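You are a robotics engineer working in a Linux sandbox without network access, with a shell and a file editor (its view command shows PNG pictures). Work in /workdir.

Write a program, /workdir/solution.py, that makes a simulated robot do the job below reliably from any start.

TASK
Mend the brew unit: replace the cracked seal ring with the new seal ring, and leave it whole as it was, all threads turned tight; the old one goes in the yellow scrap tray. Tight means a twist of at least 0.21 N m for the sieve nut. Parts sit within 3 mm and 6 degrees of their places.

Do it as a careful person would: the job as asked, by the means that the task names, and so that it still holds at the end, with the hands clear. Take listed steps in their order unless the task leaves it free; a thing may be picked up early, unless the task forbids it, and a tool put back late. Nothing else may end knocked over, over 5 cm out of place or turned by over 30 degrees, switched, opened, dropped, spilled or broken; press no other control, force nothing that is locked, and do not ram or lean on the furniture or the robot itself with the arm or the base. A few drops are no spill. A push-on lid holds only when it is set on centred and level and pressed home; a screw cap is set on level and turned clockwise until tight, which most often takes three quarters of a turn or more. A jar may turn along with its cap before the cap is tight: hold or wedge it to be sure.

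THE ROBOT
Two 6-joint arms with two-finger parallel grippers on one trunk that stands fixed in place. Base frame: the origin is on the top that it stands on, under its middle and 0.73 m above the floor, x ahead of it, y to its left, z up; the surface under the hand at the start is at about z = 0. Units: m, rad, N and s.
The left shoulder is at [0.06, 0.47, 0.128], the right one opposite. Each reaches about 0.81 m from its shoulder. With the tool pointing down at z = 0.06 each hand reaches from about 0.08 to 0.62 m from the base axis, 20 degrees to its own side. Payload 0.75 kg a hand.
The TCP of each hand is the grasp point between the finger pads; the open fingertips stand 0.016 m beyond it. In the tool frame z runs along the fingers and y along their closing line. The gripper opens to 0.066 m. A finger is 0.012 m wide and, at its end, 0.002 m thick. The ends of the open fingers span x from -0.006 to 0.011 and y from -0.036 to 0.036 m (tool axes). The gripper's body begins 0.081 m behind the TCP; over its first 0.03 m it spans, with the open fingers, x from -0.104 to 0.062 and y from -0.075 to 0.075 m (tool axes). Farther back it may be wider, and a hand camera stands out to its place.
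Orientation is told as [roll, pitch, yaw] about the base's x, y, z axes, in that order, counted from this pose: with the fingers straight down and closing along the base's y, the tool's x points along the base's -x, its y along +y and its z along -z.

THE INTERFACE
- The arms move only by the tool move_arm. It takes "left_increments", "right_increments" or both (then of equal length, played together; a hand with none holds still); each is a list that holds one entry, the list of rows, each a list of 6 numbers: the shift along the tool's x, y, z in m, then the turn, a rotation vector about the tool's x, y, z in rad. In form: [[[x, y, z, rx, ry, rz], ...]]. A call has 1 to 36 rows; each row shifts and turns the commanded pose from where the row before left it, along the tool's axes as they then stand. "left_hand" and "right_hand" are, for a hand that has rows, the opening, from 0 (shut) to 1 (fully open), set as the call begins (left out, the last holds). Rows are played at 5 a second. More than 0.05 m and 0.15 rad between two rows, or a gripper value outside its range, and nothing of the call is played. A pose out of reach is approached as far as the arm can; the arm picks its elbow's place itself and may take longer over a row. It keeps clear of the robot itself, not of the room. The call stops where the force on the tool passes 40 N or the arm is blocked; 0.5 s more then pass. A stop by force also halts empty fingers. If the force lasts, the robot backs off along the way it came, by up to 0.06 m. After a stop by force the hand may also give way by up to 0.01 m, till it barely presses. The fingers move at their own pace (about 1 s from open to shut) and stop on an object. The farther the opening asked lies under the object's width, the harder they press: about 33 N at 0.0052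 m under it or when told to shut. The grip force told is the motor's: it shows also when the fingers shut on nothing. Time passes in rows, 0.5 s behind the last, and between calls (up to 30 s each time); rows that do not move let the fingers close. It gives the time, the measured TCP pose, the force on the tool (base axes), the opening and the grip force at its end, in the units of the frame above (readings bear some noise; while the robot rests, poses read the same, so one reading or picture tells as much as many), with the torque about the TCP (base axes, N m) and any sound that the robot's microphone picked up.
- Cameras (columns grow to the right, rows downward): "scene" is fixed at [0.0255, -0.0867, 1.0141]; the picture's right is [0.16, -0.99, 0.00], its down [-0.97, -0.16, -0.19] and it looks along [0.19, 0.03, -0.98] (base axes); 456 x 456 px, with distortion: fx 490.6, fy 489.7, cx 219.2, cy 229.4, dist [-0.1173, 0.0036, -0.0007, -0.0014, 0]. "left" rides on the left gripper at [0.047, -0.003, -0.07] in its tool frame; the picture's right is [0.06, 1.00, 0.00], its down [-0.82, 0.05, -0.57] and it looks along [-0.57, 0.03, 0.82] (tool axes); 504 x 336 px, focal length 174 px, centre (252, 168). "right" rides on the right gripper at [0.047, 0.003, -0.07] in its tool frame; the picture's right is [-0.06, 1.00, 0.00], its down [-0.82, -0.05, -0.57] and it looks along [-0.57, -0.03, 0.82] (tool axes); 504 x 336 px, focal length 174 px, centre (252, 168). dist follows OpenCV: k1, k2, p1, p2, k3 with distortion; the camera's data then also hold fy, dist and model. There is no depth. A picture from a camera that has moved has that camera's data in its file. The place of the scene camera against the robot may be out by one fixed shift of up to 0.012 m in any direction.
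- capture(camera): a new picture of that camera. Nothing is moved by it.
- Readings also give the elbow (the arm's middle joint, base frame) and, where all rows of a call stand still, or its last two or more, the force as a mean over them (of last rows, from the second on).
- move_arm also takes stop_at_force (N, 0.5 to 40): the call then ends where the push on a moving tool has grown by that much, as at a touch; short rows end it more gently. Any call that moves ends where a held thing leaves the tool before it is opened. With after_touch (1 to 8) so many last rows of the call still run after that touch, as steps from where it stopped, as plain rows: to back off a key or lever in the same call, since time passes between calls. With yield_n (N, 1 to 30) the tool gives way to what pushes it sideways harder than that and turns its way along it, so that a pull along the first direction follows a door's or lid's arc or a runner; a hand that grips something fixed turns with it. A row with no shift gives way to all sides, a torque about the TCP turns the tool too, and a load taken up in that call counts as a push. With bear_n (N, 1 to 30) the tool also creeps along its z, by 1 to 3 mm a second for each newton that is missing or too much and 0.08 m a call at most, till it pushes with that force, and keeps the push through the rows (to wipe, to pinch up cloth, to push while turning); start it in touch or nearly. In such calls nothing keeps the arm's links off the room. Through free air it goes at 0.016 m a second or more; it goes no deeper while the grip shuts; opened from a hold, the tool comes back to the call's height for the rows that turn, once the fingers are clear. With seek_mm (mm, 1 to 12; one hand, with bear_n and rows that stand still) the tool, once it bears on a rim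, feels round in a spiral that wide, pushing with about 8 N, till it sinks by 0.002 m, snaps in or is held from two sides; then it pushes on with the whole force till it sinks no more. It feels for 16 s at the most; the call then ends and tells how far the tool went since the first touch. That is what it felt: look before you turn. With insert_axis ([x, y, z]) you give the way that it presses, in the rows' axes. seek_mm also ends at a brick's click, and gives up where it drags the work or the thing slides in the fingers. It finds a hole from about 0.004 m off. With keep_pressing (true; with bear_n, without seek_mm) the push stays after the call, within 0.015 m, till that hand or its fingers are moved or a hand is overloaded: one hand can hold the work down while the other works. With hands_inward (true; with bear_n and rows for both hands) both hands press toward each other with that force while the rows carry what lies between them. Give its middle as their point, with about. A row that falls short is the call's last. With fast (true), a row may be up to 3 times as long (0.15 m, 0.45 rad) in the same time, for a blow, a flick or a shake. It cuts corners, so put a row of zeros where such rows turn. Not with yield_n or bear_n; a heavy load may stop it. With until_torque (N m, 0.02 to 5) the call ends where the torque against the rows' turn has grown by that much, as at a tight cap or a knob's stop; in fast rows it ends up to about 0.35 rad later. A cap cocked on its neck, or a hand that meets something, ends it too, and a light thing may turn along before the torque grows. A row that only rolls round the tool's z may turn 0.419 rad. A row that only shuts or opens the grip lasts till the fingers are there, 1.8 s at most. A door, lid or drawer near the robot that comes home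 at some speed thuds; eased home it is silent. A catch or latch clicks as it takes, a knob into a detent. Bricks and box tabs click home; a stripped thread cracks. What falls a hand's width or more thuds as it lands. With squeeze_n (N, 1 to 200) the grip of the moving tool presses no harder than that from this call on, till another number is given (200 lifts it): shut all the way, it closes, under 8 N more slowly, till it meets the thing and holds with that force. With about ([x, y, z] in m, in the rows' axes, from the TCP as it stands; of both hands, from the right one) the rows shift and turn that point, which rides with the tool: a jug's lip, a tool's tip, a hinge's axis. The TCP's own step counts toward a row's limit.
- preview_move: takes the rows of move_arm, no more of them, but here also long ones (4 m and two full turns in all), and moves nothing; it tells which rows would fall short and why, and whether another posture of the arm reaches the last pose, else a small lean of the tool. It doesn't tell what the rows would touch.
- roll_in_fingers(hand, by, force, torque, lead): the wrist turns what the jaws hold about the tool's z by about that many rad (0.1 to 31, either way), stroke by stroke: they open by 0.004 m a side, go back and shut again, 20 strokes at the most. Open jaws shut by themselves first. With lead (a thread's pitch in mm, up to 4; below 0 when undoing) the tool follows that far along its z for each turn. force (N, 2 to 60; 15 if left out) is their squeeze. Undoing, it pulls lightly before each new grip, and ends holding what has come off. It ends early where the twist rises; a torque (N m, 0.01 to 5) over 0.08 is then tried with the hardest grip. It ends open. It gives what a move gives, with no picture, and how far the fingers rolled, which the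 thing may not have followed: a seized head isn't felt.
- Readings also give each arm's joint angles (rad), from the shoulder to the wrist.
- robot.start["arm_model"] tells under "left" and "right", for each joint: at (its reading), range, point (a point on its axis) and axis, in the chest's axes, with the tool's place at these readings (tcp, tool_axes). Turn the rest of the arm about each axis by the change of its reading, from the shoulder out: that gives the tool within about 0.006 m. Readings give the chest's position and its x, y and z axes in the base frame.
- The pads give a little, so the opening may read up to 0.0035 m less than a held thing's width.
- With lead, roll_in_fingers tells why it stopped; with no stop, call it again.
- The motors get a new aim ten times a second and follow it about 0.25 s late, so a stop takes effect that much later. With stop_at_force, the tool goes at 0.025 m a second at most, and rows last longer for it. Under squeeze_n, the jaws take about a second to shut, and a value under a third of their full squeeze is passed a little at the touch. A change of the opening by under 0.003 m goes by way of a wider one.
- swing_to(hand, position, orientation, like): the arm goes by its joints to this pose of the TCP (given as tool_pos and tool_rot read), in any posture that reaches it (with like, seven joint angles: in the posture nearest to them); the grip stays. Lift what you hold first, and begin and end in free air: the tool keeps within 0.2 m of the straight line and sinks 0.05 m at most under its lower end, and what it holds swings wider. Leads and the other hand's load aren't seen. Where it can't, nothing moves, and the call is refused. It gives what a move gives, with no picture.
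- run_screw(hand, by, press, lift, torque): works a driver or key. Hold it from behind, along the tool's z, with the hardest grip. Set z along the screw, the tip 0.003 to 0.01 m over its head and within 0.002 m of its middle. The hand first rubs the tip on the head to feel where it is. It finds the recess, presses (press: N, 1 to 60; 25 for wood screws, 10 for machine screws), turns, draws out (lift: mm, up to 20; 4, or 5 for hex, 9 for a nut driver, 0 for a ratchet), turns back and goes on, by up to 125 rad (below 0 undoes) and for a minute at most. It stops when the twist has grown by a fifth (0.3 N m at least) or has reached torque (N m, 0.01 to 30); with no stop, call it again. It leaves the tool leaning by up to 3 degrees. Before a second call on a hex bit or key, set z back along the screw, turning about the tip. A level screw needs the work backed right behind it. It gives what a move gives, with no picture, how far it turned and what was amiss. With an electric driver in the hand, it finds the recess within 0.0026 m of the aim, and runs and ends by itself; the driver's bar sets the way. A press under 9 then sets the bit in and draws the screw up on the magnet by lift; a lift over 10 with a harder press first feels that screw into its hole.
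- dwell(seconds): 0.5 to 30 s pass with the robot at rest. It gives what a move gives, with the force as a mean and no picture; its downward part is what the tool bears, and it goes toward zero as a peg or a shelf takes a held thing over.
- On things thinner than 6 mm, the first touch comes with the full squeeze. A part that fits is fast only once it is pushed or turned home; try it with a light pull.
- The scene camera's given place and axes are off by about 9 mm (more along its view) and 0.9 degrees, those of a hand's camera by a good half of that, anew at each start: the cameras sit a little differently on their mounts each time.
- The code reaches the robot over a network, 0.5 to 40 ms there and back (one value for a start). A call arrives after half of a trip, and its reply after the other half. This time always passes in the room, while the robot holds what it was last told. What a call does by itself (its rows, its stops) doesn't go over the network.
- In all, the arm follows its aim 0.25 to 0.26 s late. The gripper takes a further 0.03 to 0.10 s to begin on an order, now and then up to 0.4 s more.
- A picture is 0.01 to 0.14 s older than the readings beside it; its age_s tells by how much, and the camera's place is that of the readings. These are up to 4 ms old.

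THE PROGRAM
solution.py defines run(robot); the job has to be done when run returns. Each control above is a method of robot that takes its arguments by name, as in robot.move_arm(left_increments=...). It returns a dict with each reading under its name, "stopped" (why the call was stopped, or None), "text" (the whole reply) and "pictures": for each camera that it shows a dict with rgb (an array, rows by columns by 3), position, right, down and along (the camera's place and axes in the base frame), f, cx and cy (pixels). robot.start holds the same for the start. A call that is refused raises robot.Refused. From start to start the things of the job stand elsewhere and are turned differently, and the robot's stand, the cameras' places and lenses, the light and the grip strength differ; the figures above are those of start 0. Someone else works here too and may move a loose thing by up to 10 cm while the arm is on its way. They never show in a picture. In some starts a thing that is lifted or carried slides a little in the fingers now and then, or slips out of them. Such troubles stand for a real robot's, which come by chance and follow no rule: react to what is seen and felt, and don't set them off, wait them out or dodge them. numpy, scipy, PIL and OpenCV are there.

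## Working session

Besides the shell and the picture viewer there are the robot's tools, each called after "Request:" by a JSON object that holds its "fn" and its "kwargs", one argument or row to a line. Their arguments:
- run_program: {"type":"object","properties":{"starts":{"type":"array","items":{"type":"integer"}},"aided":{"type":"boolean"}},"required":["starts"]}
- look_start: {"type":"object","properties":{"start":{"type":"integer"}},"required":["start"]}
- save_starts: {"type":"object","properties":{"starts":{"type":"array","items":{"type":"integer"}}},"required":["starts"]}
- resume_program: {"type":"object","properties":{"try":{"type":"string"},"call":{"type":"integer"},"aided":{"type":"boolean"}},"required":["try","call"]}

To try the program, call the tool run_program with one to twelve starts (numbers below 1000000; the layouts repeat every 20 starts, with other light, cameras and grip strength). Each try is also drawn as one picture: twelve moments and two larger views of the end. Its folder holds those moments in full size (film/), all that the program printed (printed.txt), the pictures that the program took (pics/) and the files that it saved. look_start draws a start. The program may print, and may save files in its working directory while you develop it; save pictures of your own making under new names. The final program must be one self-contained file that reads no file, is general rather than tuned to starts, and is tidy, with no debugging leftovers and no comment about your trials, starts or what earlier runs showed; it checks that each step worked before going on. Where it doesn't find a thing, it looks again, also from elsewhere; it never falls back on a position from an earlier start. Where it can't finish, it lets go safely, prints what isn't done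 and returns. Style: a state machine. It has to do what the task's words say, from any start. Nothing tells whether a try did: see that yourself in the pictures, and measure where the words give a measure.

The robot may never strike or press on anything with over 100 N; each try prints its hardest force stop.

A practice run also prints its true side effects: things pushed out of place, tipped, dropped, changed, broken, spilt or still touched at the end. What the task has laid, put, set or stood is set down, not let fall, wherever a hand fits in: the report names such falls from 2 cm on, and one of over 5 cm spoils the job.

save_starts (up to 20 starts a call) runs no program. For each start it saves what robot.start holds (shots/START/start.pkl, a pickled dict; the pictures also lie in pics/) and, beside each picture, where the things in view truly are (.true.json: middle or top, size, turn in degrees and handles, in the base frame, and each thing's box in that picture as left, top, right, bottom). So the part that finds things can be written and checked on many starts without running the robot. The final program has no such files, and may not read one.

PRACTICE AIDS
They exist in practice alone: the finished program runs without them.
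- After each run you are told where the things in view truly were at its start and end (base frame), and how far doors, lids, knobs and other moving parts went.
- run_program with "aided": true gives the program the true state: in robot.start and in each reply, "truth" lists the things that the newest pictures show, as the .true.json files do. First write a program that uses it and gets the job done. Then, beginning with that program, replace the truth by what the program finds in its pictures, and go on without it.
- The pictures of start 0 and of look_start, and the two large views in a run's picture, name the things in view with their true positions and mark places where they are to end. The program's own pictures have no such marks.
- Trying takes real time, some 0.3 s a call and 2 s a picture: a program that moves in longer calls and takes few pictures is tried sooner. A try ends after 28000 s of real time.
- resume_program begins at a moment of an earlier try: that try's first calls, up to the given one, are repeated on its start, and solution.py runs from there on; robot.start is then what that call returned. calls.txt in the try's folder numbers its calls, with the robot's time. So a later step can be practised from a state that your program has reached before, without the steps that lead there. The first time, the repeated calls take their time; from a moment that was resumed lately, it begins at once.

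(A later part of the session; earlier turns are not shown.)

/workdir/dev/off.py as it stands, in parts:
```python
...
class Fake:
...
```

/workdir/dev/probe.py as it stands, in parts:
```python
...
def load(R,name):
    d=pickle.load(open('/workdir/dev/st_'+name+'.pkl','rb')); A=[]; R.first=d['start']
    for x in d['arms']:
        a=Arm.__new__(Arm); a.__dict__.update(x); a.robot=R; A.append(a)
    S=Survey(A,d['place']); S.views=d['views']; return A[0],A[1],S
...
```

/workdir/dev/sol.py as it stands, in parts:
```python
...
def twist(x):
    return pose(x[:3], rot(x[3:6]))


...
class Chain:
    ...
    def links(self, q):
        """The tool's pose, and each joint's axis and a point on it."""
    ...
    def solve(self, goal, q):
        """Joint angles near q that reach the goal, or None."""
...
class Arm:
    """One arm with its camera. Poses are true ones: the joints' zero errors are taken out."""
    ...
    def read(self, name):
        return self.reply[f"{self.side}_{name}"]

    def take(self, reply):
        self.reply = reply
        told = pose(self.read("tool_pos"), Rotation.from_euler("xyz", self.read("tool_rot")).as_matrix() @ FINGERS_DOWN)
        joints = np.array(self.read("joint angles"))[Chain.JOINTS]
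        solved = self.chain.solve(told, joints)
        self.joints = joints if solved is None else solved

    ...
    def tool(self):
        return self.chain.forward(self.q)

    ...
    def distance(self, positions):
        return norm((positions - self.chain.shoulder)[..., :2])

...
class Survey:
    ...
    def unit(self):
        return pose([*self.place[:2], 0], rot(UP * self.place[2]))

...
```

View /workdir/v/s.png

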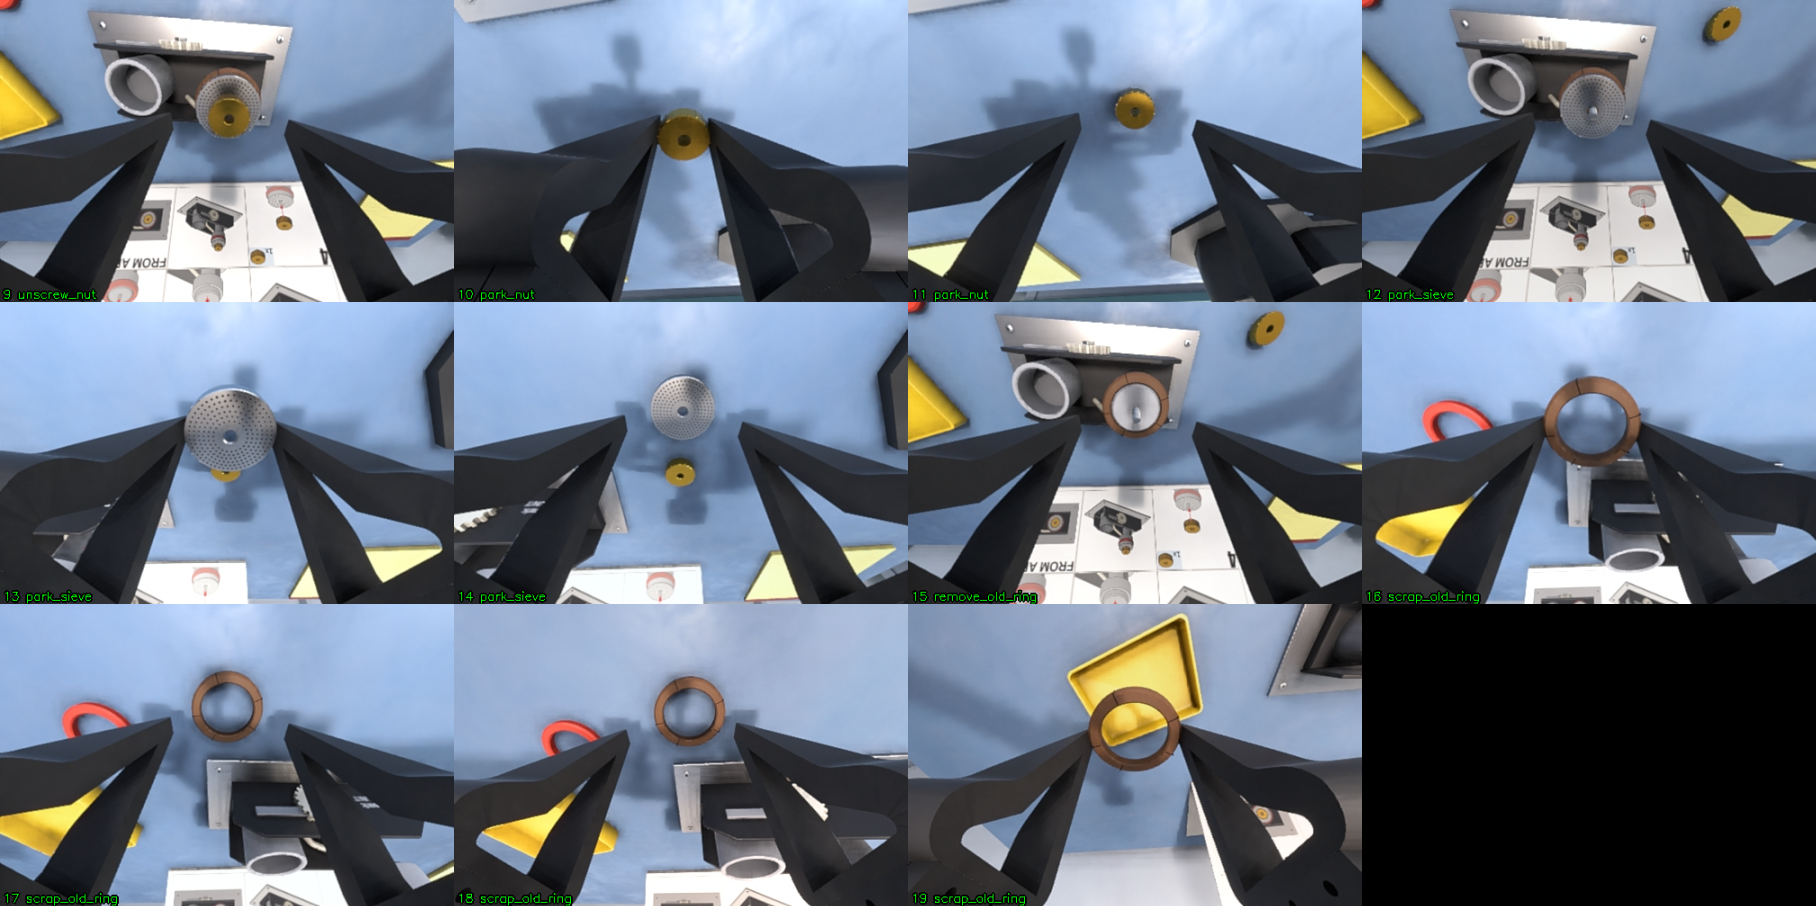

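```bash
cd /workdir/dev; cat > calls.py <<'E'
import sys,pickle,glob,numpy as np
from sol import *
np.set_printoptions(precision=1,suppress=True,linewidth=200)
d=glob.glob('/workdir/runs/'+sys.argv[1])[0]; C=pickle.load(open(d+'/calls.pkl','rb'))
j,_=pickle.load(open(sorted(glob.glob(d+'/state_*.pkl'),key=lambda f:int(f.split('_')[-1][:-4]))[-1],'rb')); U=j.survey.unit[:3,3]
for i in range(int(sys.argv[2])-1,min(int(sys.argv[3]),len(C))):
    n,k,r=C[i]
    if n!='move_arm': print(i+1,n); continue
    a=j.arms[0 if 'left_increments' in k else 1]; T0=a.tool if i==0 else (a.take([c for c in C[:i] if 't' in c[2] and c[0]!='capture'][-1][2]) or a.tool); a.take(r); rows=k[a.side+'_increments'][0]; T=np.eye(4)
    for x in rows: T=T@twist(np.array(x))
    print(i+1,a.side[0],r['t'],len(rows),'cmd',T0[:3,:3]@T[:3,3]*1000,{x:round(y,2) for x,y in k.items() if 'incr' not in x} or '','->',(a.tool[:3,3]-U)*1000,'tilt',a.tool[:2,2]*1000,'yaw %.2f'%a.yaw,'F',a.read('force'),a.read('wrist_torque')[2],'w',a.read('width'),r['stopped'] or '',*[l for l in r['text'].split('\n') if 'sound' in l.lower() or 'heard' in l.lower()])
E
python3 calls.py 025_start0 20 46; python3 calls.py 025_start0 93 145
```

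```text
20 l 42.5 6 cmd [  1.2   1.4 -11.3]  -> [ -0.5   0.1 158.5] tilt [-2.4  2. ] yaw 0.01 F [-1.8, 2.6, 0.2] 0.01 w 0.0661 
21 capture
22 l 45.5 12 cmd [0. 0. 0.]  -> [ -0.1   1.7 157.9] tilt [-5.2  7. ] yaw -3.68 F [-1.1, 2.9, -0.1] 0.0 w 0.0661 
23 l 47.5 7 cmd [  0.3  -0.2 -27.7]  -> [  1.   -1.1 133.3] tilt [ 4.4 -5.5] yaw -3.69 F [1.5, -2.2, 3.4] 0.01 w 0.0661 
24 l 48.8 4 cmd [-1.2  1.3 -3.1]  -> [ -0.4  -0.9 129.5] tilt [ 3.2 -5. ] yaw -3.69 F [0.4, -1.6, 4.2] -0.01 w 0.0661 
25 l 50.1 4 cmd [ 2.  -0.8  3.4]  -> [ -0.6   1.  128.8] tilt [-3.1  3.6] yaw -3.69 F [-4.3, 6.7, -1.9] 0.04 w 0.0661 
26 l 51.5 4 cmd [ 0.3 -1.1  5.9]  -> [  0.    0.4 129.1] tilt [-1.2  1.3] yaw -3.69 F [0.8, -1.9, -0.9] -0.07 w 0.0661 
27 l 52.8 4 cmd [-0.6 -0.5  4.6]  -> [ -0.3  -0.1 131.1] tilt [-1.7  1.7] yaw -3.69 F [0.7, 0.6, -4.5] -0.04 w 0.0661 
28 l 54.1 1 cmd [0. 0. 0.] {'squeeze_n': 200, 'left_hand': 0.0} -> [ -0.   -0.  131.8] tilt [-1.2  1.4] yaw -3.69 F [2.6, -3.7, -0.2] 0.02 w 0.0269 
29 l 57.5 14 cmd [0. 0. 0.]  -> [ -0.1   0.2 132.5] tilt [-2.3 -0.2] yaw 1.50 F [2.1, -4.2, -0.9] -0.09 w 0.0269 
30 l 58.4 1 cmd [0. 0. 0.] {'squeeze_n': 200, 'left_hand': 0.68} -> [  0.3  -0.  132.5] tilt [ 1.2 -0.6] yaw 1.51 F [2.6, -3.9, -1.1] 0.0 w 0.045 
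31 l 61.7 14 cmd [0. 0. 0.]  -> [  0.4  -0.4 133. ] tilt [ 2.1 -4.1] yaw -3.68 F [1.8, -1.4, -2.5] -0.01 w 0.045 
32 l 63.0 4 cmd [ -1.5   3.2 -12.8]  -> [ -0.3   0.5 129.8] tilt [-2.4  3.2] yaw -3.69 F [1.1, -2.5, 3.0] -0.02 w 0.045 
33 l 64.4 4 cmd [ 0.2 -1.3 10. ]  -> [  0.   -0.4 130. ] tilt [-1.2 -1.1] yaw -3.69 F [5.5, -10.4, 0.7] -0.03 w 0.045 
34 l 65.7 4 cmd [-0.2  0.5  1.1]  -> [ -1.1   0.8 131.5] tilt [2.  4.1] yaw -3.69 F [6.2, -9.1, 0.2] 0.0 w 0.045 
35 l 67.0 4 cmd [ 2.6 -1.7 -6.9]  -> [  0.4   0.8 131.8] tilt [-0.5 -0.2] yaw -3.68 F [-3.6, 7.7, 0.5] 0.05 w 0.045 
36 l 68.2 1 cmd [0. 0. 0.] {'squeeze_n': 200, 'left_hand': 0.0} -> [ -0.2  -0.1 131.6] tilt [ 0.9 -1.1] yaw -3.69 F [-2.9, 4.0, 0.7] 0.07 w 0.0269 
37 l 71.5 14 cmd [0. 0. 0.]  -> [ -0.3  -0.1 132.5] tilt [-2.4 -2.2] yaw 1.50 F [-4.8, 9.6, 0.3] -0.04 w 0.0269 
38 l 72.4 1 cmd [0. 0. 0.] {'squeeze_n': 200, 'left_hand': 0.68} -> [ -0.1  -0.1 132.5] tilt [-0.  -2.5] yaw 1.51 F [-4.6, 7.3, -0.6] -0.02 w 0.0446 
39 l 75.8 14 cmd [0. 0. 0.]  -> [  0.8  -0.2 132.4] tilt [-0.2 -2.7] yaw -3.69 F [-3.9, 6.0, -0.6] 0.01 w 0.0446 
40 l 77.1 4 cmd [-2.6  2.3 -0.6]  -> [  0.5   0.3 130.1] tilt [ 1.2 -1.3] yaw -3.68 F [3.4, -6.5, 3.4] -0.01 w 0.0446 
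41 l 78.4 4 cmd [ 0.1 -2.5  7.3]  -> [ -0.    1.3 130.8] tilt [-2.2  4.3] yaw -3.70 F [-0.6, 1.2, -3.8] -0.02 w 0.0446 
42 l 79.8 4 cmd [-0.1 -1.4  3.6]  -> [ -1.   -0.3 131.4] tilt [-0.3 -0.3] yaw -3.68 F [2.8, -2.8, -3.2] 0.02 w 0.0446 
43 l 81.1 4 cmd [1.7 0.9 0.5]  -> [ -0.4  -0.1 133.1] tilt [1.5 1. ] yaw -3.68 F [-2.0, 1.4, -4.8] 0.02 w 0.0446 
44 l 82.2 1 cmd [0. 0. 0.] {'squeeze_n': 200, 'left_hand': 0.0} -> [ -0.2   0.1 133.3] tilt [-1.   0.1] yaw -3.69 F [0.4, -0.3, -2.4] 0.03 w 0.026 
45 l 85.6 14 cmd [0. 0. 0.]  -> [ -0.2   0.2 134.4] tilt [ 0.1 -0.4] yaw 1.51 F [2.3, -3.4, 0.2] -0.04 w 0.0259 
46 l 86.5 1 cmd [0. 0. 0.] {'squeeze_n': 200, 'left_hand': 0.68} -> [  0.3   0.1 134.9] tilt [ 1.1 -0.5] yaw 1.51 F [-0.7, 1.4, -5.1] -0.06 w 0.0446 
93 l 170.8 5 cmd [-0.6 -0.5 14.2]  -> [ -0.4  -0.6 143.5] tilt [-3.2  1.8] yaw 1.51 F [0.0, -0.7, -6.0] 0.03 w 0.0269 
94 l 172.4 5 cmd [-0.4 -0.7 13. ]  -> [  0.   -0.  156.9] tilt [-0.8  5. ] yaw 1.51 F [0.6, -0.8, -4.5] 0.0 w 0.0269 
95 l 175.9 13 cmd [-63.7 147.6 -97.6]  -> [-66.4 136.7  62.4] tilt [  0.8 -10.2] yaw 1.40 F [0.0, 1.0, 2.5] 0.01 w 0.0269 
96 capture
97 l 177.7 6 cmd [  0.3   2.4 -31.4]  -> [-67.3 135.3  31.7] tilt [ 3.4 -2.8] yaw 1.39 F [0.5, -2.3, 1.3] -0.07 w 0.0269 
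98 l 179.5 6 cmd [ 1.   2.5 -8.8]  -> [-66.3 137.4  22.7] tilt [-1.1 -0.8] yaw 1.41 F [0.5, -2.0, 1.6] -0.06 w 0.0269 
99 l 180.6 1 cmd [0. 0. 0.] {'squeeze_n': 200, 'left_hand': 1.0} -> [-66.3 137.1  22.6] tilt [-1.3 -1.8] yaw 1.41 F [0.5, -2.6, 2.4] -0.07 w 0.0657 
100 l 182.3 6 cmd [ 0.2 -5.8 42.2]  -> [-67.5 138.8  58.9] tilt [-3.7  4.5] yaw 1.41 F [-1.7, 0.6, -4.8] -0.01 w 0.0657 
101 capture
102 l 187.3 21 cmd [  59.8 -146.4   88.9]  -> [ -0.2  -1.8 158.4] tilt [0.9 4.9] yaw 0.01 F [-6.0, 9.3, -3.6] 0.07 w 0.0657 
103 capture
104 l 188.7 4 cmd [  2.8   5.8 -27.1]  -> [  2.5   1.  133.6] tilt [ 2.6 -4.2] yaw 0.01 F [-1.3, 1.8, 2.1] -0.01 w 0.0657 
105 l 190.4 6 cmd [ -0.8  -0.2 -14.1]  -> [  2.2  -0.2 120.7] tilt [-2.5  2.4] yaw 0.01 F [-0.7, 0.4, 3.9] 0.03 w 0.0657 
106 l 191.7 4 cmd [-0.4  0.1  7.1]  -> [  1.9   0.3 119.9] tilt [-2.4  2.3] yaw 0.02 F [5.6, -9.9, 0.7] 0.0 w 0.0657 
107 l 193.2 1 cmd [0. 0. 0.] {'squeeze_n': 200, 'left_hand': 0.0} -> [  1.5   1.  118.2] tilt [-2.8  2.4] yaw 0.01 F [1.5, -3.7, 0.1] 0.0 w 0.0478 
108 l 195.3 8 cmd [-0.2 -4.  37.5]  -> [  1.1   1.7 151.9] tilt [-1.4  2.8] yaw 0.02 F [0.8, -2.1, -5.0] 0.05 w 0.0478 
109 l 198.8 13 cmd [-126.4  147.2  -93.8]  -> [-125.   137.1   62.4] tilt [ 6.9 -9.9] yaw 0.00 F [0.7, 0.5, 2.3] 0.0 w 0.0478 
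110 capture
111 l 200.7 6 cmd [  1.3   1.9 -34.6]  -> [-125.8  136.8   27.7] tilt [ 4.2 -5.1] yaw -0.01 F [1.3, -1.7, 2.6] -0.05 w 0.0478 
112 l 202.4 6 cmd [ 0.9  0.9 -8.1]  -> [-125.5  137.1   19.2] tilt [-0.7  8.5] yaw -0.00 F [0.1, -1.1, 1.6] -0.01 w 0.0478 
113 l 203.4 1 cmd [0. 0. 0.] {'squeeze_n': 200, 'left_hand': 1.0} -> [-125.1  136.9   19. ] tilt [0.  6.7] yaw -0.01 F [1.1, -2.6, 1.0] -0.03 w 0.0658 
114 l 205.1 6 cmd [-3.2 -6.2 44.7]  -> [-126.8  136.4   59.5] tilt [-3.6  8.1] yaw -0.00 F [1.5, -3.8, -3.8] -0.02 w 0.0658 
115 capture
116 l 208.9 14 cmd [ 121.6 -145.5   91.9]  -> [ -1.5   0.1 157.6] tilt [-4.2  4.9] yaw 0.01 F [-3.3, 2.9, -1.6] 0.03 w 0.0658 
117 capture
118 l 210.3 4 cmd [  3.8   4.2 -35.2]  -> [  4.8   1.5 125.8] tilt [-2.8 -2.3] yaw 0.01 F [-0.8, -0.9, 3.8] -0.01 w 0.0658 
119 l 211.6 4 cmd [-3.5 -1.4 -1.1]  -> [  1.4   0.4 123.7] tilt [-0.1  0.3] yaw 0.02 F [-0.8, 0.7, 1.3] 0.03 w 0.0658 
120 l 213.3 6 cmd [  1.7   0.8 -12.7]  -> [  1.7  -1.2 113.5] tilt [ 3.3 -2.7] yaw 0.01 F [-0.2, -1.1, 4.1] -0.01 w 0.0658 
121 l 214.7 4 cmd [ 0.6  1.6 -2.5]  -> [  1.6  -0.4 109.9] tilt [-0.8  4.1] yaw 0.01 F [0.0, -1.8, 2.1] 0.01 w 0.0658 
122 l 216.0 4 cmd [ 0.4 -0.   9.3]  -> [  1.5   1.3 109.7] tilt [-3.1  1.2] yaw 0.01 F [0.9, -3.7, -3.2] 0.02 w 0.0658 
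123 l 217.3 4 cmd [ 1.5 -3.1  0.2]  -> [  2.7   0.4 112.1] tilt [ 1.4 -0.9] yaw 0.02 F [-1.6, 3.9, -2.8] -0.02 w 0.0658 
124 l 218.8 1 cmd [0. 0. 0.] {'squeeze_n': 200, 'left_hand': 0.0} -> [  2.8   0.3 112.4] tilt [ 1.  -0.7] yaw 0.01 F [-1.8, 4.1, -0.2] 0.01 w 0.0528 
125 l 220.9 8 cmd [-1.4 -2.  38.4]  -> [  2.7   0.7 145.5] tilt [ 2.4 -0.1] yaw 0.02 F [0.9, -1.4, -4.5] 0.0 w 0.0528 
126 l 224.2 13 cmd [-112.4 -121.6 -108.5]  -> [-107.6 -130.9   58.6] tilt [1.8 8.1] yaw -0.00 F [-0.6, 3.4, 3.2] 0.0 w 0.0528 
127 capture
128 l 225.9 5 cmd [  5.2  -0.6 -28.7]  -> [-105.4 -133.1   30. ] tilt [1.7 0.9] yaw 0.00 F [-1.2, 4.0, 1.9] 0.0 w 0.0528 
129 l 227.6 6 cmd [ 0.9  0.7 -8.2]  -> [-104.9 -133.5   21.6] tilt [ 1.2 -1. ] yaw -0.00 F [-1.8, 6.2, 1.0] 0.02 w 0.0528 
130 l 228.6 1 cmd [0. 0. 0.] {'squeeze_n': 200, 'left_hand': 1.0} -> [-104.9 -133.6   21.5] tilt [ 2.9 -0.8] yaw -0.01 F [0.1, -1.2, 2.2] -0.02 w 0.0661 
131 l 230.3 6 cmd [-5.4 -5.8 53.2]  -> [-106.  -132.7   57.1] tilt [3.3 1.5] yaw -0.01 F [0.6, -3.1, -5.1] -0.02 w 0.0661 
132 capture
133 l 235.3 21 cmd [ 67.9 334.6 248.7]  -> [-39.6 221.5 289.6] tilt [ -6.7 -19.9] yaw -1.49 F [-0.6, 0.5, -4.6] 0.02 w 0.0661 
134 r 240.1 21 cmd [ -65.2  267.4 -230.2]  -> [-106.3 -138.1   54.1] tilt [  4.2 -24.7] yaw 0.00 F [-1.3, -7.4, 1.0] -0.02 w 0.066 
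135 capture
136 r 241.6 4 cmd [ -1.    5.5 -18.9]  -> [-106.8 -129.7   37.7] tilt [-3.1 10.3] yaw 0.00 F [0.0, 2.1, 4.4] 0.01 w 0.066 
137 r 242.9 4 cmd [ 0.1 -3.2 -2.5]  -> [-106.1 -133.3   34.3] tilt [ 1.6 -1.8] yaw -0.00 F [0.9, 4.0, 2.6] 0.03 w 0.066 
138 r 244.7 6 cmd [ -1.3   0.8 -13. ]  -> [-106.5 -132.3   23.4] tilt [-0.3 -0.8] yaw -0.01 F [-0.4, 1.7, 3.7] 0.06 w 0.066 
139 r 246.0 4 cmd [-0.4 -0.6 -2.2]  -> [-107.5 -133.3   20.1] tilt [1.  0.3] yaw 0.00 F [0.2, 0.0, 3.2] 0.03 w 0.066 
140 r 247.3 4 cmd [1.7 3.3 3.5]  -> [-107.3 -132.3   20.1] tilt [-0.2  1.2] yaw -0.01 F [-2.4, -8.1, 0.0] -0.03 w 0.066 
141 r 248.7 4 cmd [1.2 1.3 9.8]  -> [-106.1 -132.7   20.8] tilt [2.1 1.3] yaw 0.01 F [0.3, 3.2, -5.1] -0.02 w 0.066 
142 r 250.1 1 cmd [0. 0. 0.] {'squeeze_n': 200, 'right_hand': 0.0} -> [-106.3 -132.5   21.3] tilt [0.1 3.3] yaw 0.00 F [0.4, 3.0, -0.3] -0.03 w 0.0525 
143 r 252.2 8 cmd [ 0.3 -0.6 34.9]  -> [-106.1 -133.8   54.5] tilt [-0.5 -5.6] yaw 0.00 F [-0.1, 0.8, -5.8] -0.01 w 0.0525 
144 r 255.7 14 cmd [ 150.9 -186.6   80.7]  -> [  44.1 -320.9  141.7] tilt [-4.4 18.1] yaw 0.00 F [4.3, 2.4, -1.7] 0.01 w 0.0525 
145 capture
```

```bash
cd /workdir/dev; cat plot.py | head -30; cat > t21.py <<'E'
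import sys,pickle,glob,numpy as np
from off import *
def series(d,side='left'):
    d=glob.glob('/workdir/runs/'+d)[0]; C=pickle.load(open(d+'/calls.pkl','rb')); st,_=pickle.load(open(d+'/log.pkl','rb'))
    a=Arm(Fake(st),side); cmd=a.tool; qc=a.q; q0=a.q; out=[]
    for i,(n,k,r) in enumerate(C):
        if n!='move_arm' or side+'_increments' not in k: continue
        qp=qc
        for x in k[side+'_increments'][0]:
            cmd=cmd@twist(np.array(x)); s=a.chain.solve(cmd,qc); qc=qc if s is None else s
        a.take(r); T,ax,pts=a.chain.links(a.q); J=np.vstack([np.cross(ax,T[:3,3]-pts).T,ax.T])
        if r['stopped']: cmd=a.tool; qc=a.q
        tau=-J.T@np.r_[r.get(side+'_mean force',a.read('force')),a.read('wrist_torque')]
        out.append(dict(i=i+1,lead=qc-a.q,tau=tau,dq=a.q-q0,dc=qc-qp,q=a.q,T=T,w=a.read('width'),r=a.distance(T[:3,3]))); q0=a.q
    return out
if __name__=='__main__':
  for o in series(sys.argv[1]):
    if int(sys.argv[2])<=o['i']<=int(sys.argv[3]): print('%3d'%o['i'],' | '.join('%6.1f %6.1f %5.1f %5.2f'%(o['dc'][j]*1000,o['dq'][j]*1000,o['lead'][j]*1000,o['tau'][j]) for j in (0,1,2,3,4)))
E
python3 t21.py 025_start0 20 43;python3 t21.py 025_start0 116 124
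```

```text
import cv2,numpy as np
def plot(series,W=1400,H=200,title=''):
    im=np.full((H,W,3),255,np.uint8); lo=min(np.min(s) for s in series); hi=max(np.max(s) for s in series)+1e-9
    cols=[(255,0,0),(0,0,255),(0,160,0),(0,0,0),(200,0,200)]
    y=lambda v:H-10-(v-lo)/(hi-lo)*(H-20)
    cv2.line(im,(0,int(y(0))),(W,int(y(0))),(200,200,200))
    for s,c in zip(series,cols):
        pts=np.c_[10+np.arange(len(s))*(W-20)/max(1,len(s)-1),y(np.array(s))].astype(np.int32)
        cv2.polylines(im,[pts],False,c,1,cv2.LINE_AA)
        for p in pts: cv2.circle(im,tuple(int(v) for v in p),2,c,-1)
    cv2.putText(im,f'{title} {lo:.2f}..{hi:.2f}',(5,12),0,.45,(0,0,0)); return im
def save(ims): cv2.imwrite('/workdir/v/s.png',np.vstack(ims)[...,::-1])
 20   -2.6   -2.3  -3.1 -0.18 |    5.6    7.4   4.7  0.30 |   30.4   32.8   3.1 -0.60 |    0.2    1.3   2.1  0.04 |  -33.7  -35.0   1.1 -0.51
 22   -0.1   -2.7  -0.5  0.14 |   -0.3   -0.3   4.7 -0.07 |    0.5    2.7   0.8 -0.91 |   -1.1   -0.9   1.9  0.07 |   -1.1    2.4  -2.4 -0.73
 23    4.4    1.9   2.0  0.16 |   17.7   15.8   6.7  1.21 |   68.7   60.8   8.7  1.49 |   -2.4   -2.7   2.3  0.07 |  -95.0  -92.1  -5.3  0.31
 24    0.4    2.3   0.1 -0.17 |    1.7    1.1   7.3  1.62 |    8.2   11.5   5.4  1.50 |    2.5    0.9   3.9 -0.02 |   -3.0  -11.5   3.2  0.16
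 25   -3.9   -2.3  -1.5 -0.31 |    0.6    1.7   6.2 -0.60 |  -12.3   -0.3  -6.5 -2.53 |    0.5    1.6   2.8  0.03 |    9.5    9.0   3.6 -1.39
 26    0.8   -0.4  -0.3 -0.13 |  -11.8    0.2  -5.8 -0.61 |   -3.0   -1.3  -8.1  0.08 |   -1.9   -0.6   1.4  0.06 |   -0.8   -1.8   4.5  0.18
 27    1.6    1.3  -0.1  0.35 |   -9.7   -0.1 -15.4 -1.83 |   -1.6   -6.7  -3.1 -1.28 |   -0.9    0.2   0.3  0.29 |    1.5    7.3  -1.3  0.05
 28    0.0   -0.6   0.5  0.04 |    0.0   -0.7 -14.7 -1.21 |    0.0   -1.4  -1.7 -0.69 |    0.0   -0.3   0.6  0.10 |    0.0    1.6  -2.9 -0.06
 29   -0.1   -0.8   1.3 -0.10 |    0.1   -1.7 -12.8 -0.70 |   -0.2    0.2  -2.2  0.71 |    0.8    2.5  -1.2 -0.12 |    0.0    0.6  -3.5  0.64
 30    0.0    0.7   0.6  0.16 |    0.0   -0.0 -12.7 -1.17 |    0.0    0.0  -2.2  0.65 |    0.0   -2.9   1.8 -0.05 |    0.0   -1.9  -1.5  0.89
 31    0.1   -0.4   1.0  0.41 |   -0.1   -1.6 -11.3 -0.84 |    0.2    0.8  -2.7  0.06 |   -0.8    0.0   1.0  0.28 |   -0.0   -2.6   1.0  0.65
 32    1.2    0.5   1.7 -0.08 |   21.4    4.6   5.5  1.11 |   12.7    4.1   5.8  1.46 |   -0.2    0.7   0.1 -0.00 |   -2.0   -0.1  -0.8  0.38
 33    0.2   -0.3   2.2  0.06 |  -21.5   -0.1 -15.8  0.04 |   -2.9   -0.4   3.4  3.19 |   -1.0    0.9  -1.7  0.04 |   -1.5   -3.9   1.5  2.12
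 34    0.5    3.5  -0.8  0.62 |   -2.2   -4.3 -13.8  0.01 |   -0.6    1.2   1.6  3.00 |   -1.6   -5.4   2.1  0.29 |    3.7    6.2  -0.9  2.16
 35   -5.0   -5.1  -0.7  0.17 |   21.2    0.5   6.9  0.12 |   -7.4   -2.0  -3.8 -2.29 |    5.4    4.4   3.1  0.02 |   -4.4   -1.2  -4.1 -1.82
 36    0.0    2.7  -3.4  0.03 |    0.0    0.5   6.4  0.41 |    0.0   -0.1  -3.7 -1.08 |    0.0   -0.9   4.0 -0.12 |    0.0   -1.9  -2.2 -0.77
 37   -0.1   -1.6  -1.9 -0.02 |    0.1    0.0   6.5  0.38 |   -0.2   -3.0  -0.9 -2.61 |    0.8    4.3   0.4 -0.06 |    0.0    3.6  -5.7 -1.94
 38    0.0    0.5  -2.4 -0.07 |    0.0   -0.6   7.1 -0.35 |    0.0    0.8  -1.7 -2.70 |    0.0   -2.0   2.5 -0.05 |    0.0   -1.7  -4.0 -1.87
 39    0.1   -1.8  -0.6 -0.32 |   -0.1    1.5   5.5 -0.29 |    0.2   -1.8   0.3 -2.18 |   -0.8   -0.5   2.2 -0.07 |   -0.0    0.3  -4.3 -1.49
 40    4.2    0.9   2.8  0.03 |   -6.5    0.1  -1.1  1.21 |   11.6    7.6   4.2  2.78 |   -2.7   -2.0   1.4 -0.10 |    0.1   -7.1   2.9  1.25
 41    1.3    0.0   4.0 -0.02 |   -7.8    0.1  -9.0 -1.51 |  -13.9   -2.7  -6.9 -1.37 |    0.9    0.4   1.9  0.17 |    8.2    9.1   2.0 -0.16
 42    1.3    3.5   1.8  0.56 |   -7.0   -0.8 -15.2 -1.57 |   -2.1   -0.8  -8.3 -0.11 |    0.0    0.5   1.4  0.16 |   -2.8   -3.4   2.5  0.56
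 43   -4.2   -0.5  -2.0 -0.48 |   -0.0   -0.8 -14.4 -1.86 |   -1.3   -4.7  -4.9 -1.82 |   -0.8   -2.3   2.9 -0.10 |    2.2    5.8  -1.1 -0.27
116 -200.2 -193.8  -3.5 -0.68 |  422.8  410.6   6.0 -0.47 | -874.1 -872.5  -3.8 -1.41 |   -4.5   -0.1   2.5 -0.39 |  458.2  459.6   0.3 -0.74
118   -6.7  -15.5   5.2 -0.50 |   23.7   23.2   6.5  1.56 |   86.4   75.0   7.5  1.15 |   -1.6    2.2  -1.3 -0.16 | -108.3 -105.1  -3.0  0.02
119   10.5    9.9   5.9 -0.14 |    0.6    0.2   6.9  0.74 |    2.2    6.8   3.0  0.29 |   -3.7   -3.7  -1.3  0.00 |   -2.2   -6.0   0.9 -0.00
120   -2.8    1.9   1.2 -0.30 |   13.2   11.8   8.3  1.57 |   25.1   18.0  10.0  1.24 |    0.0   -1.7   0.4 -0.09 |  -38.6  -34.1  -3.6 -0.01
121   -3.9   -0.9  -1.9 -0.34 |    1.4    6.1   3.6  0.91 |    7.0    3.3  13.7  1.05 |    3.1    0.4   3.1 -0.11 |   -4.5   -1.5  -6.6  0.30
122   -2.5   -3.4  -1.0 -0.36 |  -24.0   -5.6 -14.8 -1.09 |    3.7    9.1   8.4  0.36 |    1.6    3.6   1.1 -0.13 |   -2.9   -5.0  -4.5  0.94
123    1.9    0.1   0.8  0.14 |    8.8   -0.7  -5.3 -1.05 |  -14.4   -7.4   1.4 -1.81 |   -3.9   -3.1   0.3  0.15 |    3.0    4.1  -5.6 -0.63
124    0.0   -0.2   1.0 -0.02 |    0.0    0.3  -5.7 -0.47 |    0.0   -1.6   2.9 -1.48 |    0.0    0.2   0.0  0.03 |    0.0    1.6  -7.2 -0.86
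```

```bash
cd /workdir && wc -l src/*.py && cat src/a_geom.py src/b_edges.py
```

```text
  118 src/a_geom.py
  169 src/b_edges.py
  227 src/c_things.py
  169 src/d_arm.py
  467 src/e_job.py
 1150 total
"""Replace the seal ring of the brew unit.

The left hand takes the stack apart and builds it up again; the right hand serves the
scrap tray and fetches what the left cannot reach. The arms' readings are off, so every
grasp and every fit is guided by edges measured in the hand cameras.
"""
import itertools

import cv2
import numpy as np
from scipy.optimize import least_squares
from scipy.spatial.transform import Rotation


# ---------------------------------------------------------------- geometry

UP = np.array([0.0, 0.0, 1.0])
FINGERS_DOWN = np.diag([-1.0, 1.0, -1.0])


def rot(vector):
    return cv2.Rodrigues(np.asarray(vector, float))[0]


def unrot(matrix):
    return Rotation.from_matrix(matrix).as_rotvec()


def pose(position=(0, 0, 0), axes=np.eye(3)):
    frame = np.eye(4)
    frame[:3, :3] = axes
    frame[:3, 3] = position
    return frame


def twist(x):
    return pose(x[:3], rot(x[3:6]))


def untwist(frame):
    return np.r_[frame[:3, 3], unrot(frame[:3, :3])]


def inv(frame):
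    return pose(-frame[:3, :3].T @ frame[:3, 3], frame[:3, :3].T)


def apply(frame, points):
    return np.asarray(points) @ frame[:3, :3].T + frame[:3, 3]


def gap(frame, goal):
    """Shift and turn, in base axes, that lead from one pose to another."""
    return np.r_[goal[:3, 3] - frame[:3, 3], unrot(goal[:3, :3] @ frame[:3, :3].T)]


def pointing_down(position, yaw):
    return pose(position, rot(UP * yaw) @ FINGERS_DOWN)


def yaw_of(tool):
    return np.arctan2(-tool[0, 1], tool[1, 1])


def raised(frame, height):
    return pose(UP * height) @ frame


def at_height(frame, z):
    return raised(frame, z - frame[2, 3])


def norm(vectors):
    return np.linalg.norm(vectors, axis=-1)


def wrap(angle):
    return (angle + np.pi) % (2 * np.pi) - np.pi


class Chain:
    """Kinematics of one arm."""

    JOINTS = [0, 1, 3, 4, 5, 6]

    def __init__(self, model, chest):
        self.at, self.limits, self.points, self.axes = (
            np.array(model[key], float)[self.JOINTS] for key in ("at", "range", "point", "axis"))
        self.axes /= norm(self.axes)[:, None]
        self.points += chest
        left, _, right = np.linalg.svd(np.array(model["tool_axes"]).T)
        self.tool = pose(np.add(model["tcp"], chest), left @ right)
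        self.shoulder = self.points[1]

    def links(self, q):
        """The tool's pose, and each joint's axis and a point on it."""
        frame, axes, points = np.eye(4), [], []
        for axis, point, turn in zip(self.axes, self.points, q - self.at):
            axes.append(frame[:3, :3] @ axis)
            points.append(apply(frame, point))
            turned = rot(axis * turn)
            frame = frame @ pose(point - turned @ point, turned)
        return frame @ self.tool, np.array(axes), np.array(points)

    def forward(self, q):
        return self.links(q)[0]

    def solve(self, goal, q):
        """Joint angles near q that reach the goal, or None."""
        for _ in range(30):
            tool, axes, points = self.links(q)
            error = gap(tool, goal)
            if np.abs(error).max() < 1e-5:
                return q
            jac = np.vstack([np.cross(axes, tool[:3, 3] - points).T, axes.T])
            step = jac.T @ np.linalg.solve(jac @ jac.T + 1e-5 * np.eye(6), error)
            q = np.clip(q + step * min(1.0, 0.4 / np.abs(step).max()), *self.limits.T)
        return None


# ---------------------------------------------------------------- edges in pictures

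def segment(start, end, count):
    """Points on a straight edge: rows of position and tangent."""
    start, end = np.array(start, float), np.array(end, float)
    along = (np.arange(count)[:, None] + 0.5) / count
    return np.c_[start + along * (end - start), np.tile((end - start) / norm(end - start), (count, 1))]


def circle(radius, z, count=48, centre=(0.0, 0.0)):
    angle = np.arange(count) * 2 * np.pi / count
    cos, sin = np.cos(angle), np.sin(angle)
    return np.c_[centre[0] + radius * cos, centre[1] + radius * sin, z + 0 * cos, -sin, cos, 0 * cos]


def turned_edges(rims, eye):
    """Edges of a round thing. A rim is its radius, its height and the half that shows: near, far or both."""
    edges = []
    for radius, z, half in rims:
        rim = circle(radius, z, int(np.clip(radius / 0.0004, 16, 56)))
        facing = (rim[:, :2] @ eye[:2] / radius - radius) / norm(eye - UP * z)
        edges.append(rim[{"near": facing > 0.03, "far": facing < 0.0, "both": np.isfinite(facing)}[half]])
    return np.vstack(edges)


def finger_corners(width, side):
    """One finger's outline in tool axes: back of the upper edge, the tip's corners, back of the lower edge."""
    corners = np.array([[0.0154, 0.0179, -0.02], [0.008, 0.0018, 0.0169], [0.008, 0.0, 0.0169],
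                        [-0.00175, 0.0, 0.0169], [-0.02265, 0.0059, -0.04]])
    return (corners + [0, width / 2, 0]) * [1, side, 1]


def finger_edges(width):
    edges = []
    for side in (-1, 1):
        a, b, c, d, e = finger_corners(width, side)
        edges.append(np.vstack([segment(a, b, 24), segment(c, d, 12), segment(d, e, 24)]) * [1, 1, 1, side, side, side])
    return np.vstack(edges)


HIDDEN, TABLE, GREY, RED, BROWN, YELLOW = range(6)


class Picture:
    """A picture with its lens, and the pixels that the fingers leave free."""

    def __init__(self, data):
        self.rgb = np.asarray(data["rgb"])
        self.tones = np.sqrt(self.rgb.astype(np.float32) * 255)
        self.focal = data["f"]
        self.centre = np.array([data["cx"], data["cy"]]) - 0.5
        left, _, right = np.linalg.svd(np.array([data["right"], data["down"], data["along"]]).T)
        self.camera = pose(data["position"], left @ right)
        self.free = np.zeros(self.rgb.shape[:2], np.uint8)
        self.free[3:-3, 3:-3] = 1

    def pixels(self, points):
        """Where points, given in the camera's axes, show."""
        return points[..., :2] / np.maximum(points[..., 2:], 1e-3) * self.focal + self.centre

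    def sample(self, layer, pixels):
        at = np.clip(np.round(pixels), 0, np.array(layer.shape[1::-1]) - 1).astype(int)
        return layer[at[..., 1], at[..., 0]]

    def hide(self, outline):
        polygon = np.round(np.clip(outline, -2e4, 2e4)).astype(np.int32)
        cv2.fillPoly(self.free, [polygon], 0)
        cv2.polylines(self.free, [polygon], True, 0, 6)

    def hide_fingers(self, mount, width):
        for side in (-1, 1):
            a, b, c, d, e = self.pixels(apply(inv(mount), finger_corners(width, side)))
            self.hide(np.array([b + 20 * (a - b), b, c, d, d + 20 * (e - d)]))
            knuckle = self.pixels(apply(inv(mount), [0.0154, side * (width / 2 + 0.012), -0.02]))
            self.hide(knuckle + np.array([[0, -4], [side * 600, -4], [side * 600, 600], [0, 4]]))

    def hide_part(self, part, frame):
        rims = np.vstack([circle(part.radius, z) for z in (0, part.height)])[:, :3]
        self.hide(cv2.convexHull(self.pixels(apply(frame, rims)).astype(np.float32))[:, 0])

    def colours(self):
        """Each pixel's kind of colour, with the dark fingers taken as neutral."""
        soft = cv2.GaussianBlur(self.rgb.astype(np.float32), (0, 0), 0.8) + 4
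        fingers = (self.free == 0) & (soft.mean(2) > 15) & (soft.mean(2) < 80)
        red, green, blue = np.moveaxis(soft / np.median(soft[fingers] / soft[fingers][:, 1:2], 0), 2, 0)
        warm, hue = red > 1.35 * blue, (green - blue) / np.maximum(red - blue, 1)
        return np.select([self.free == 0, blue > 1.07 * red, ~warm, hue < 0.22, hue < 0.52],
                         [HIDDEN, TABLE, GREY, RED, BROWN], YELLOW)

    def colours_at(self, points):
        """The kind of colour that shows at points of the base frame."""
        return self.sample(self.colours(), self.pixels(apply(inv(self.camera), points)))

    def trace(self, frame, edges):
        """Pixels and normals of edge points whose frame is given in the camera's axes."""
        at = self.pixels(apply(frame, edges[:, :3]))
        along = self.pixels(apply(frame, edges[:, :3] + 1e-4 * edges[:, 3:])) - at
        along /= norm(along)[:, None] + 1e-12
        return at, np.c_[-along[:, 1], along[:, 0]]

    def slopes(self, blur):
        soft = cv2.GaussianBlur(self.tones, (0, 0), blur)
        return np.stack([cv2.Sobel(soft, -1, 1, 0), cv2.Sobel(soft, -1, 0, 1)], -1) / 8

    def nearest_edges(self, at, normals, reach):
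        """How far along each normal the nearest clear edge lies, and whether there is one."""
        steps = np.arange(-reach - 1, reach + 1.01, 0.25)
        grid = (at[:, None] + steps[:, None] * normals[:, None]).astype(np.float32)
        along = (normals[:, None, ::-1] * [1, -1]).astype(np.float32)
        profile = np.mean([cv2.remap(self.tones, grid + shift * along, None, cv2.INTER_CUBIC, None, cv2.BORDER_REPLICATE)
                           for shift in (-1, 0, 1)], axis=0)
        change = norm(profile[:, 4:] - profile[:, :-4])
        before, here, after, steps = change[:, :-2], change[:, 1:-1], change[:, 2:], steps[3:-3]
        score = here * (here >= before) * (here > after) * np.exp(-0.5 * (steps / reach) ** 2)
        best = np.arange(len(at)), score.argmax(1)
        bend = np.minimum(before[best] - 2 * here[best] + after[best], -1e-6)
        return steps[best[1]] + 0.125 * (before[best] - after[best]) / bend, score[best] > 6

    def fit(self, edges_from, frame_of, spread, reaches=(4, 3, 2, 2), start=None):
        """Move a thing until its edges lie on the picture's.

        frame_of(x) gives its frame in the camera's axes, spread is how far x may be from zero,
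        and edges_from(eye) gives the edges that show from a place in the thing's own frame.
        """
        x = np.zeros(len(spread)) if start is None else np.array(start, float)
        prior = np.diag(1 / np.square(spread))
        for reach in reaches:
            edges = edges_from(inv(frame_of(x))[:3, 3])
            at, normals = self.trace(frame_of(x), edges)
            shown = self.sample(self.free, at) > 0
            if shown.sum() < 12:
                return Fit(frame_of(x), x, prior, 0, 0.0)
            points, at, normals = edges[shown, :3], at[shown], normals[shown]
            offsets, found = self.nearest_edges(at, normals, reach)
            jac = np.array([((self.pixels(apply(frame_of(x + 1e-5 * step), points)) - at) * normals).sum(1)
                            for step in np.eye(len(x))]).T / 1e-5
            left = offsets
            for scale in (0.8, 0.5, 0.35, 0.3):
                weight = 4 * found / (1 + (left / (scale * reach)) ** 2) ** 2
                info = jac.T @ (jac * weight[:, None]) + prior
                step = np.linalg.solve(info, jac.T @ (weight * offsets) - prior @ x)
                left = offsets - jac @ step
            x = x + step
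        hits = found & (np.abs(left) < 0.7)
        return Fit(frame_of(x), x, info, int(hits.sum()), hits.mean())


class Fit:
    """A fitted frame, in the camera's axes, with how many and what share of its edge points were met."""

    def __init__(self, frame, x, info, hits, share):
        self.frame, self.x, self.info, self.hits, self.share = frame, x, info, hits, share


def find_mount(picture, given, width):
    """The hand camera's true place in tool axes, from where the dark fingers show."""
    edges = finger_edges(width)
    _, normals = picture.trace(inv(given), edges)
    shifts = np.array(list(itertools.product(np.arange(-0.026, 0.0261, 0.002), repeat=3)))
    at = picture.pixels(apply(inv(given), edges[None, :, :3] - shifts[:, None]))
    slope = (picture.sample(picture.slopes(2.5).mean(2), at) * normals).sum(-1)
    score = np.abs(np.clip(slope, -8, 8).mean(1))
    fits = [picture.fit(lambda eye: edges, lambda x: inv(pose(given[:3, 3] + x[:3], rot(x[3:]) @ given[:3, :3])),
                        [0.005] * 3 + [0.004] * 3, (6, 4, 3, 2, 2), np.r_[shifts[k], 0, 0, 0])
            for k in np.argsort(-score)[:4]]
    best = max(fits, key=lambda fit: fit.hits)
    return inv(best.frame) if best.share > 0.6 else None
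```

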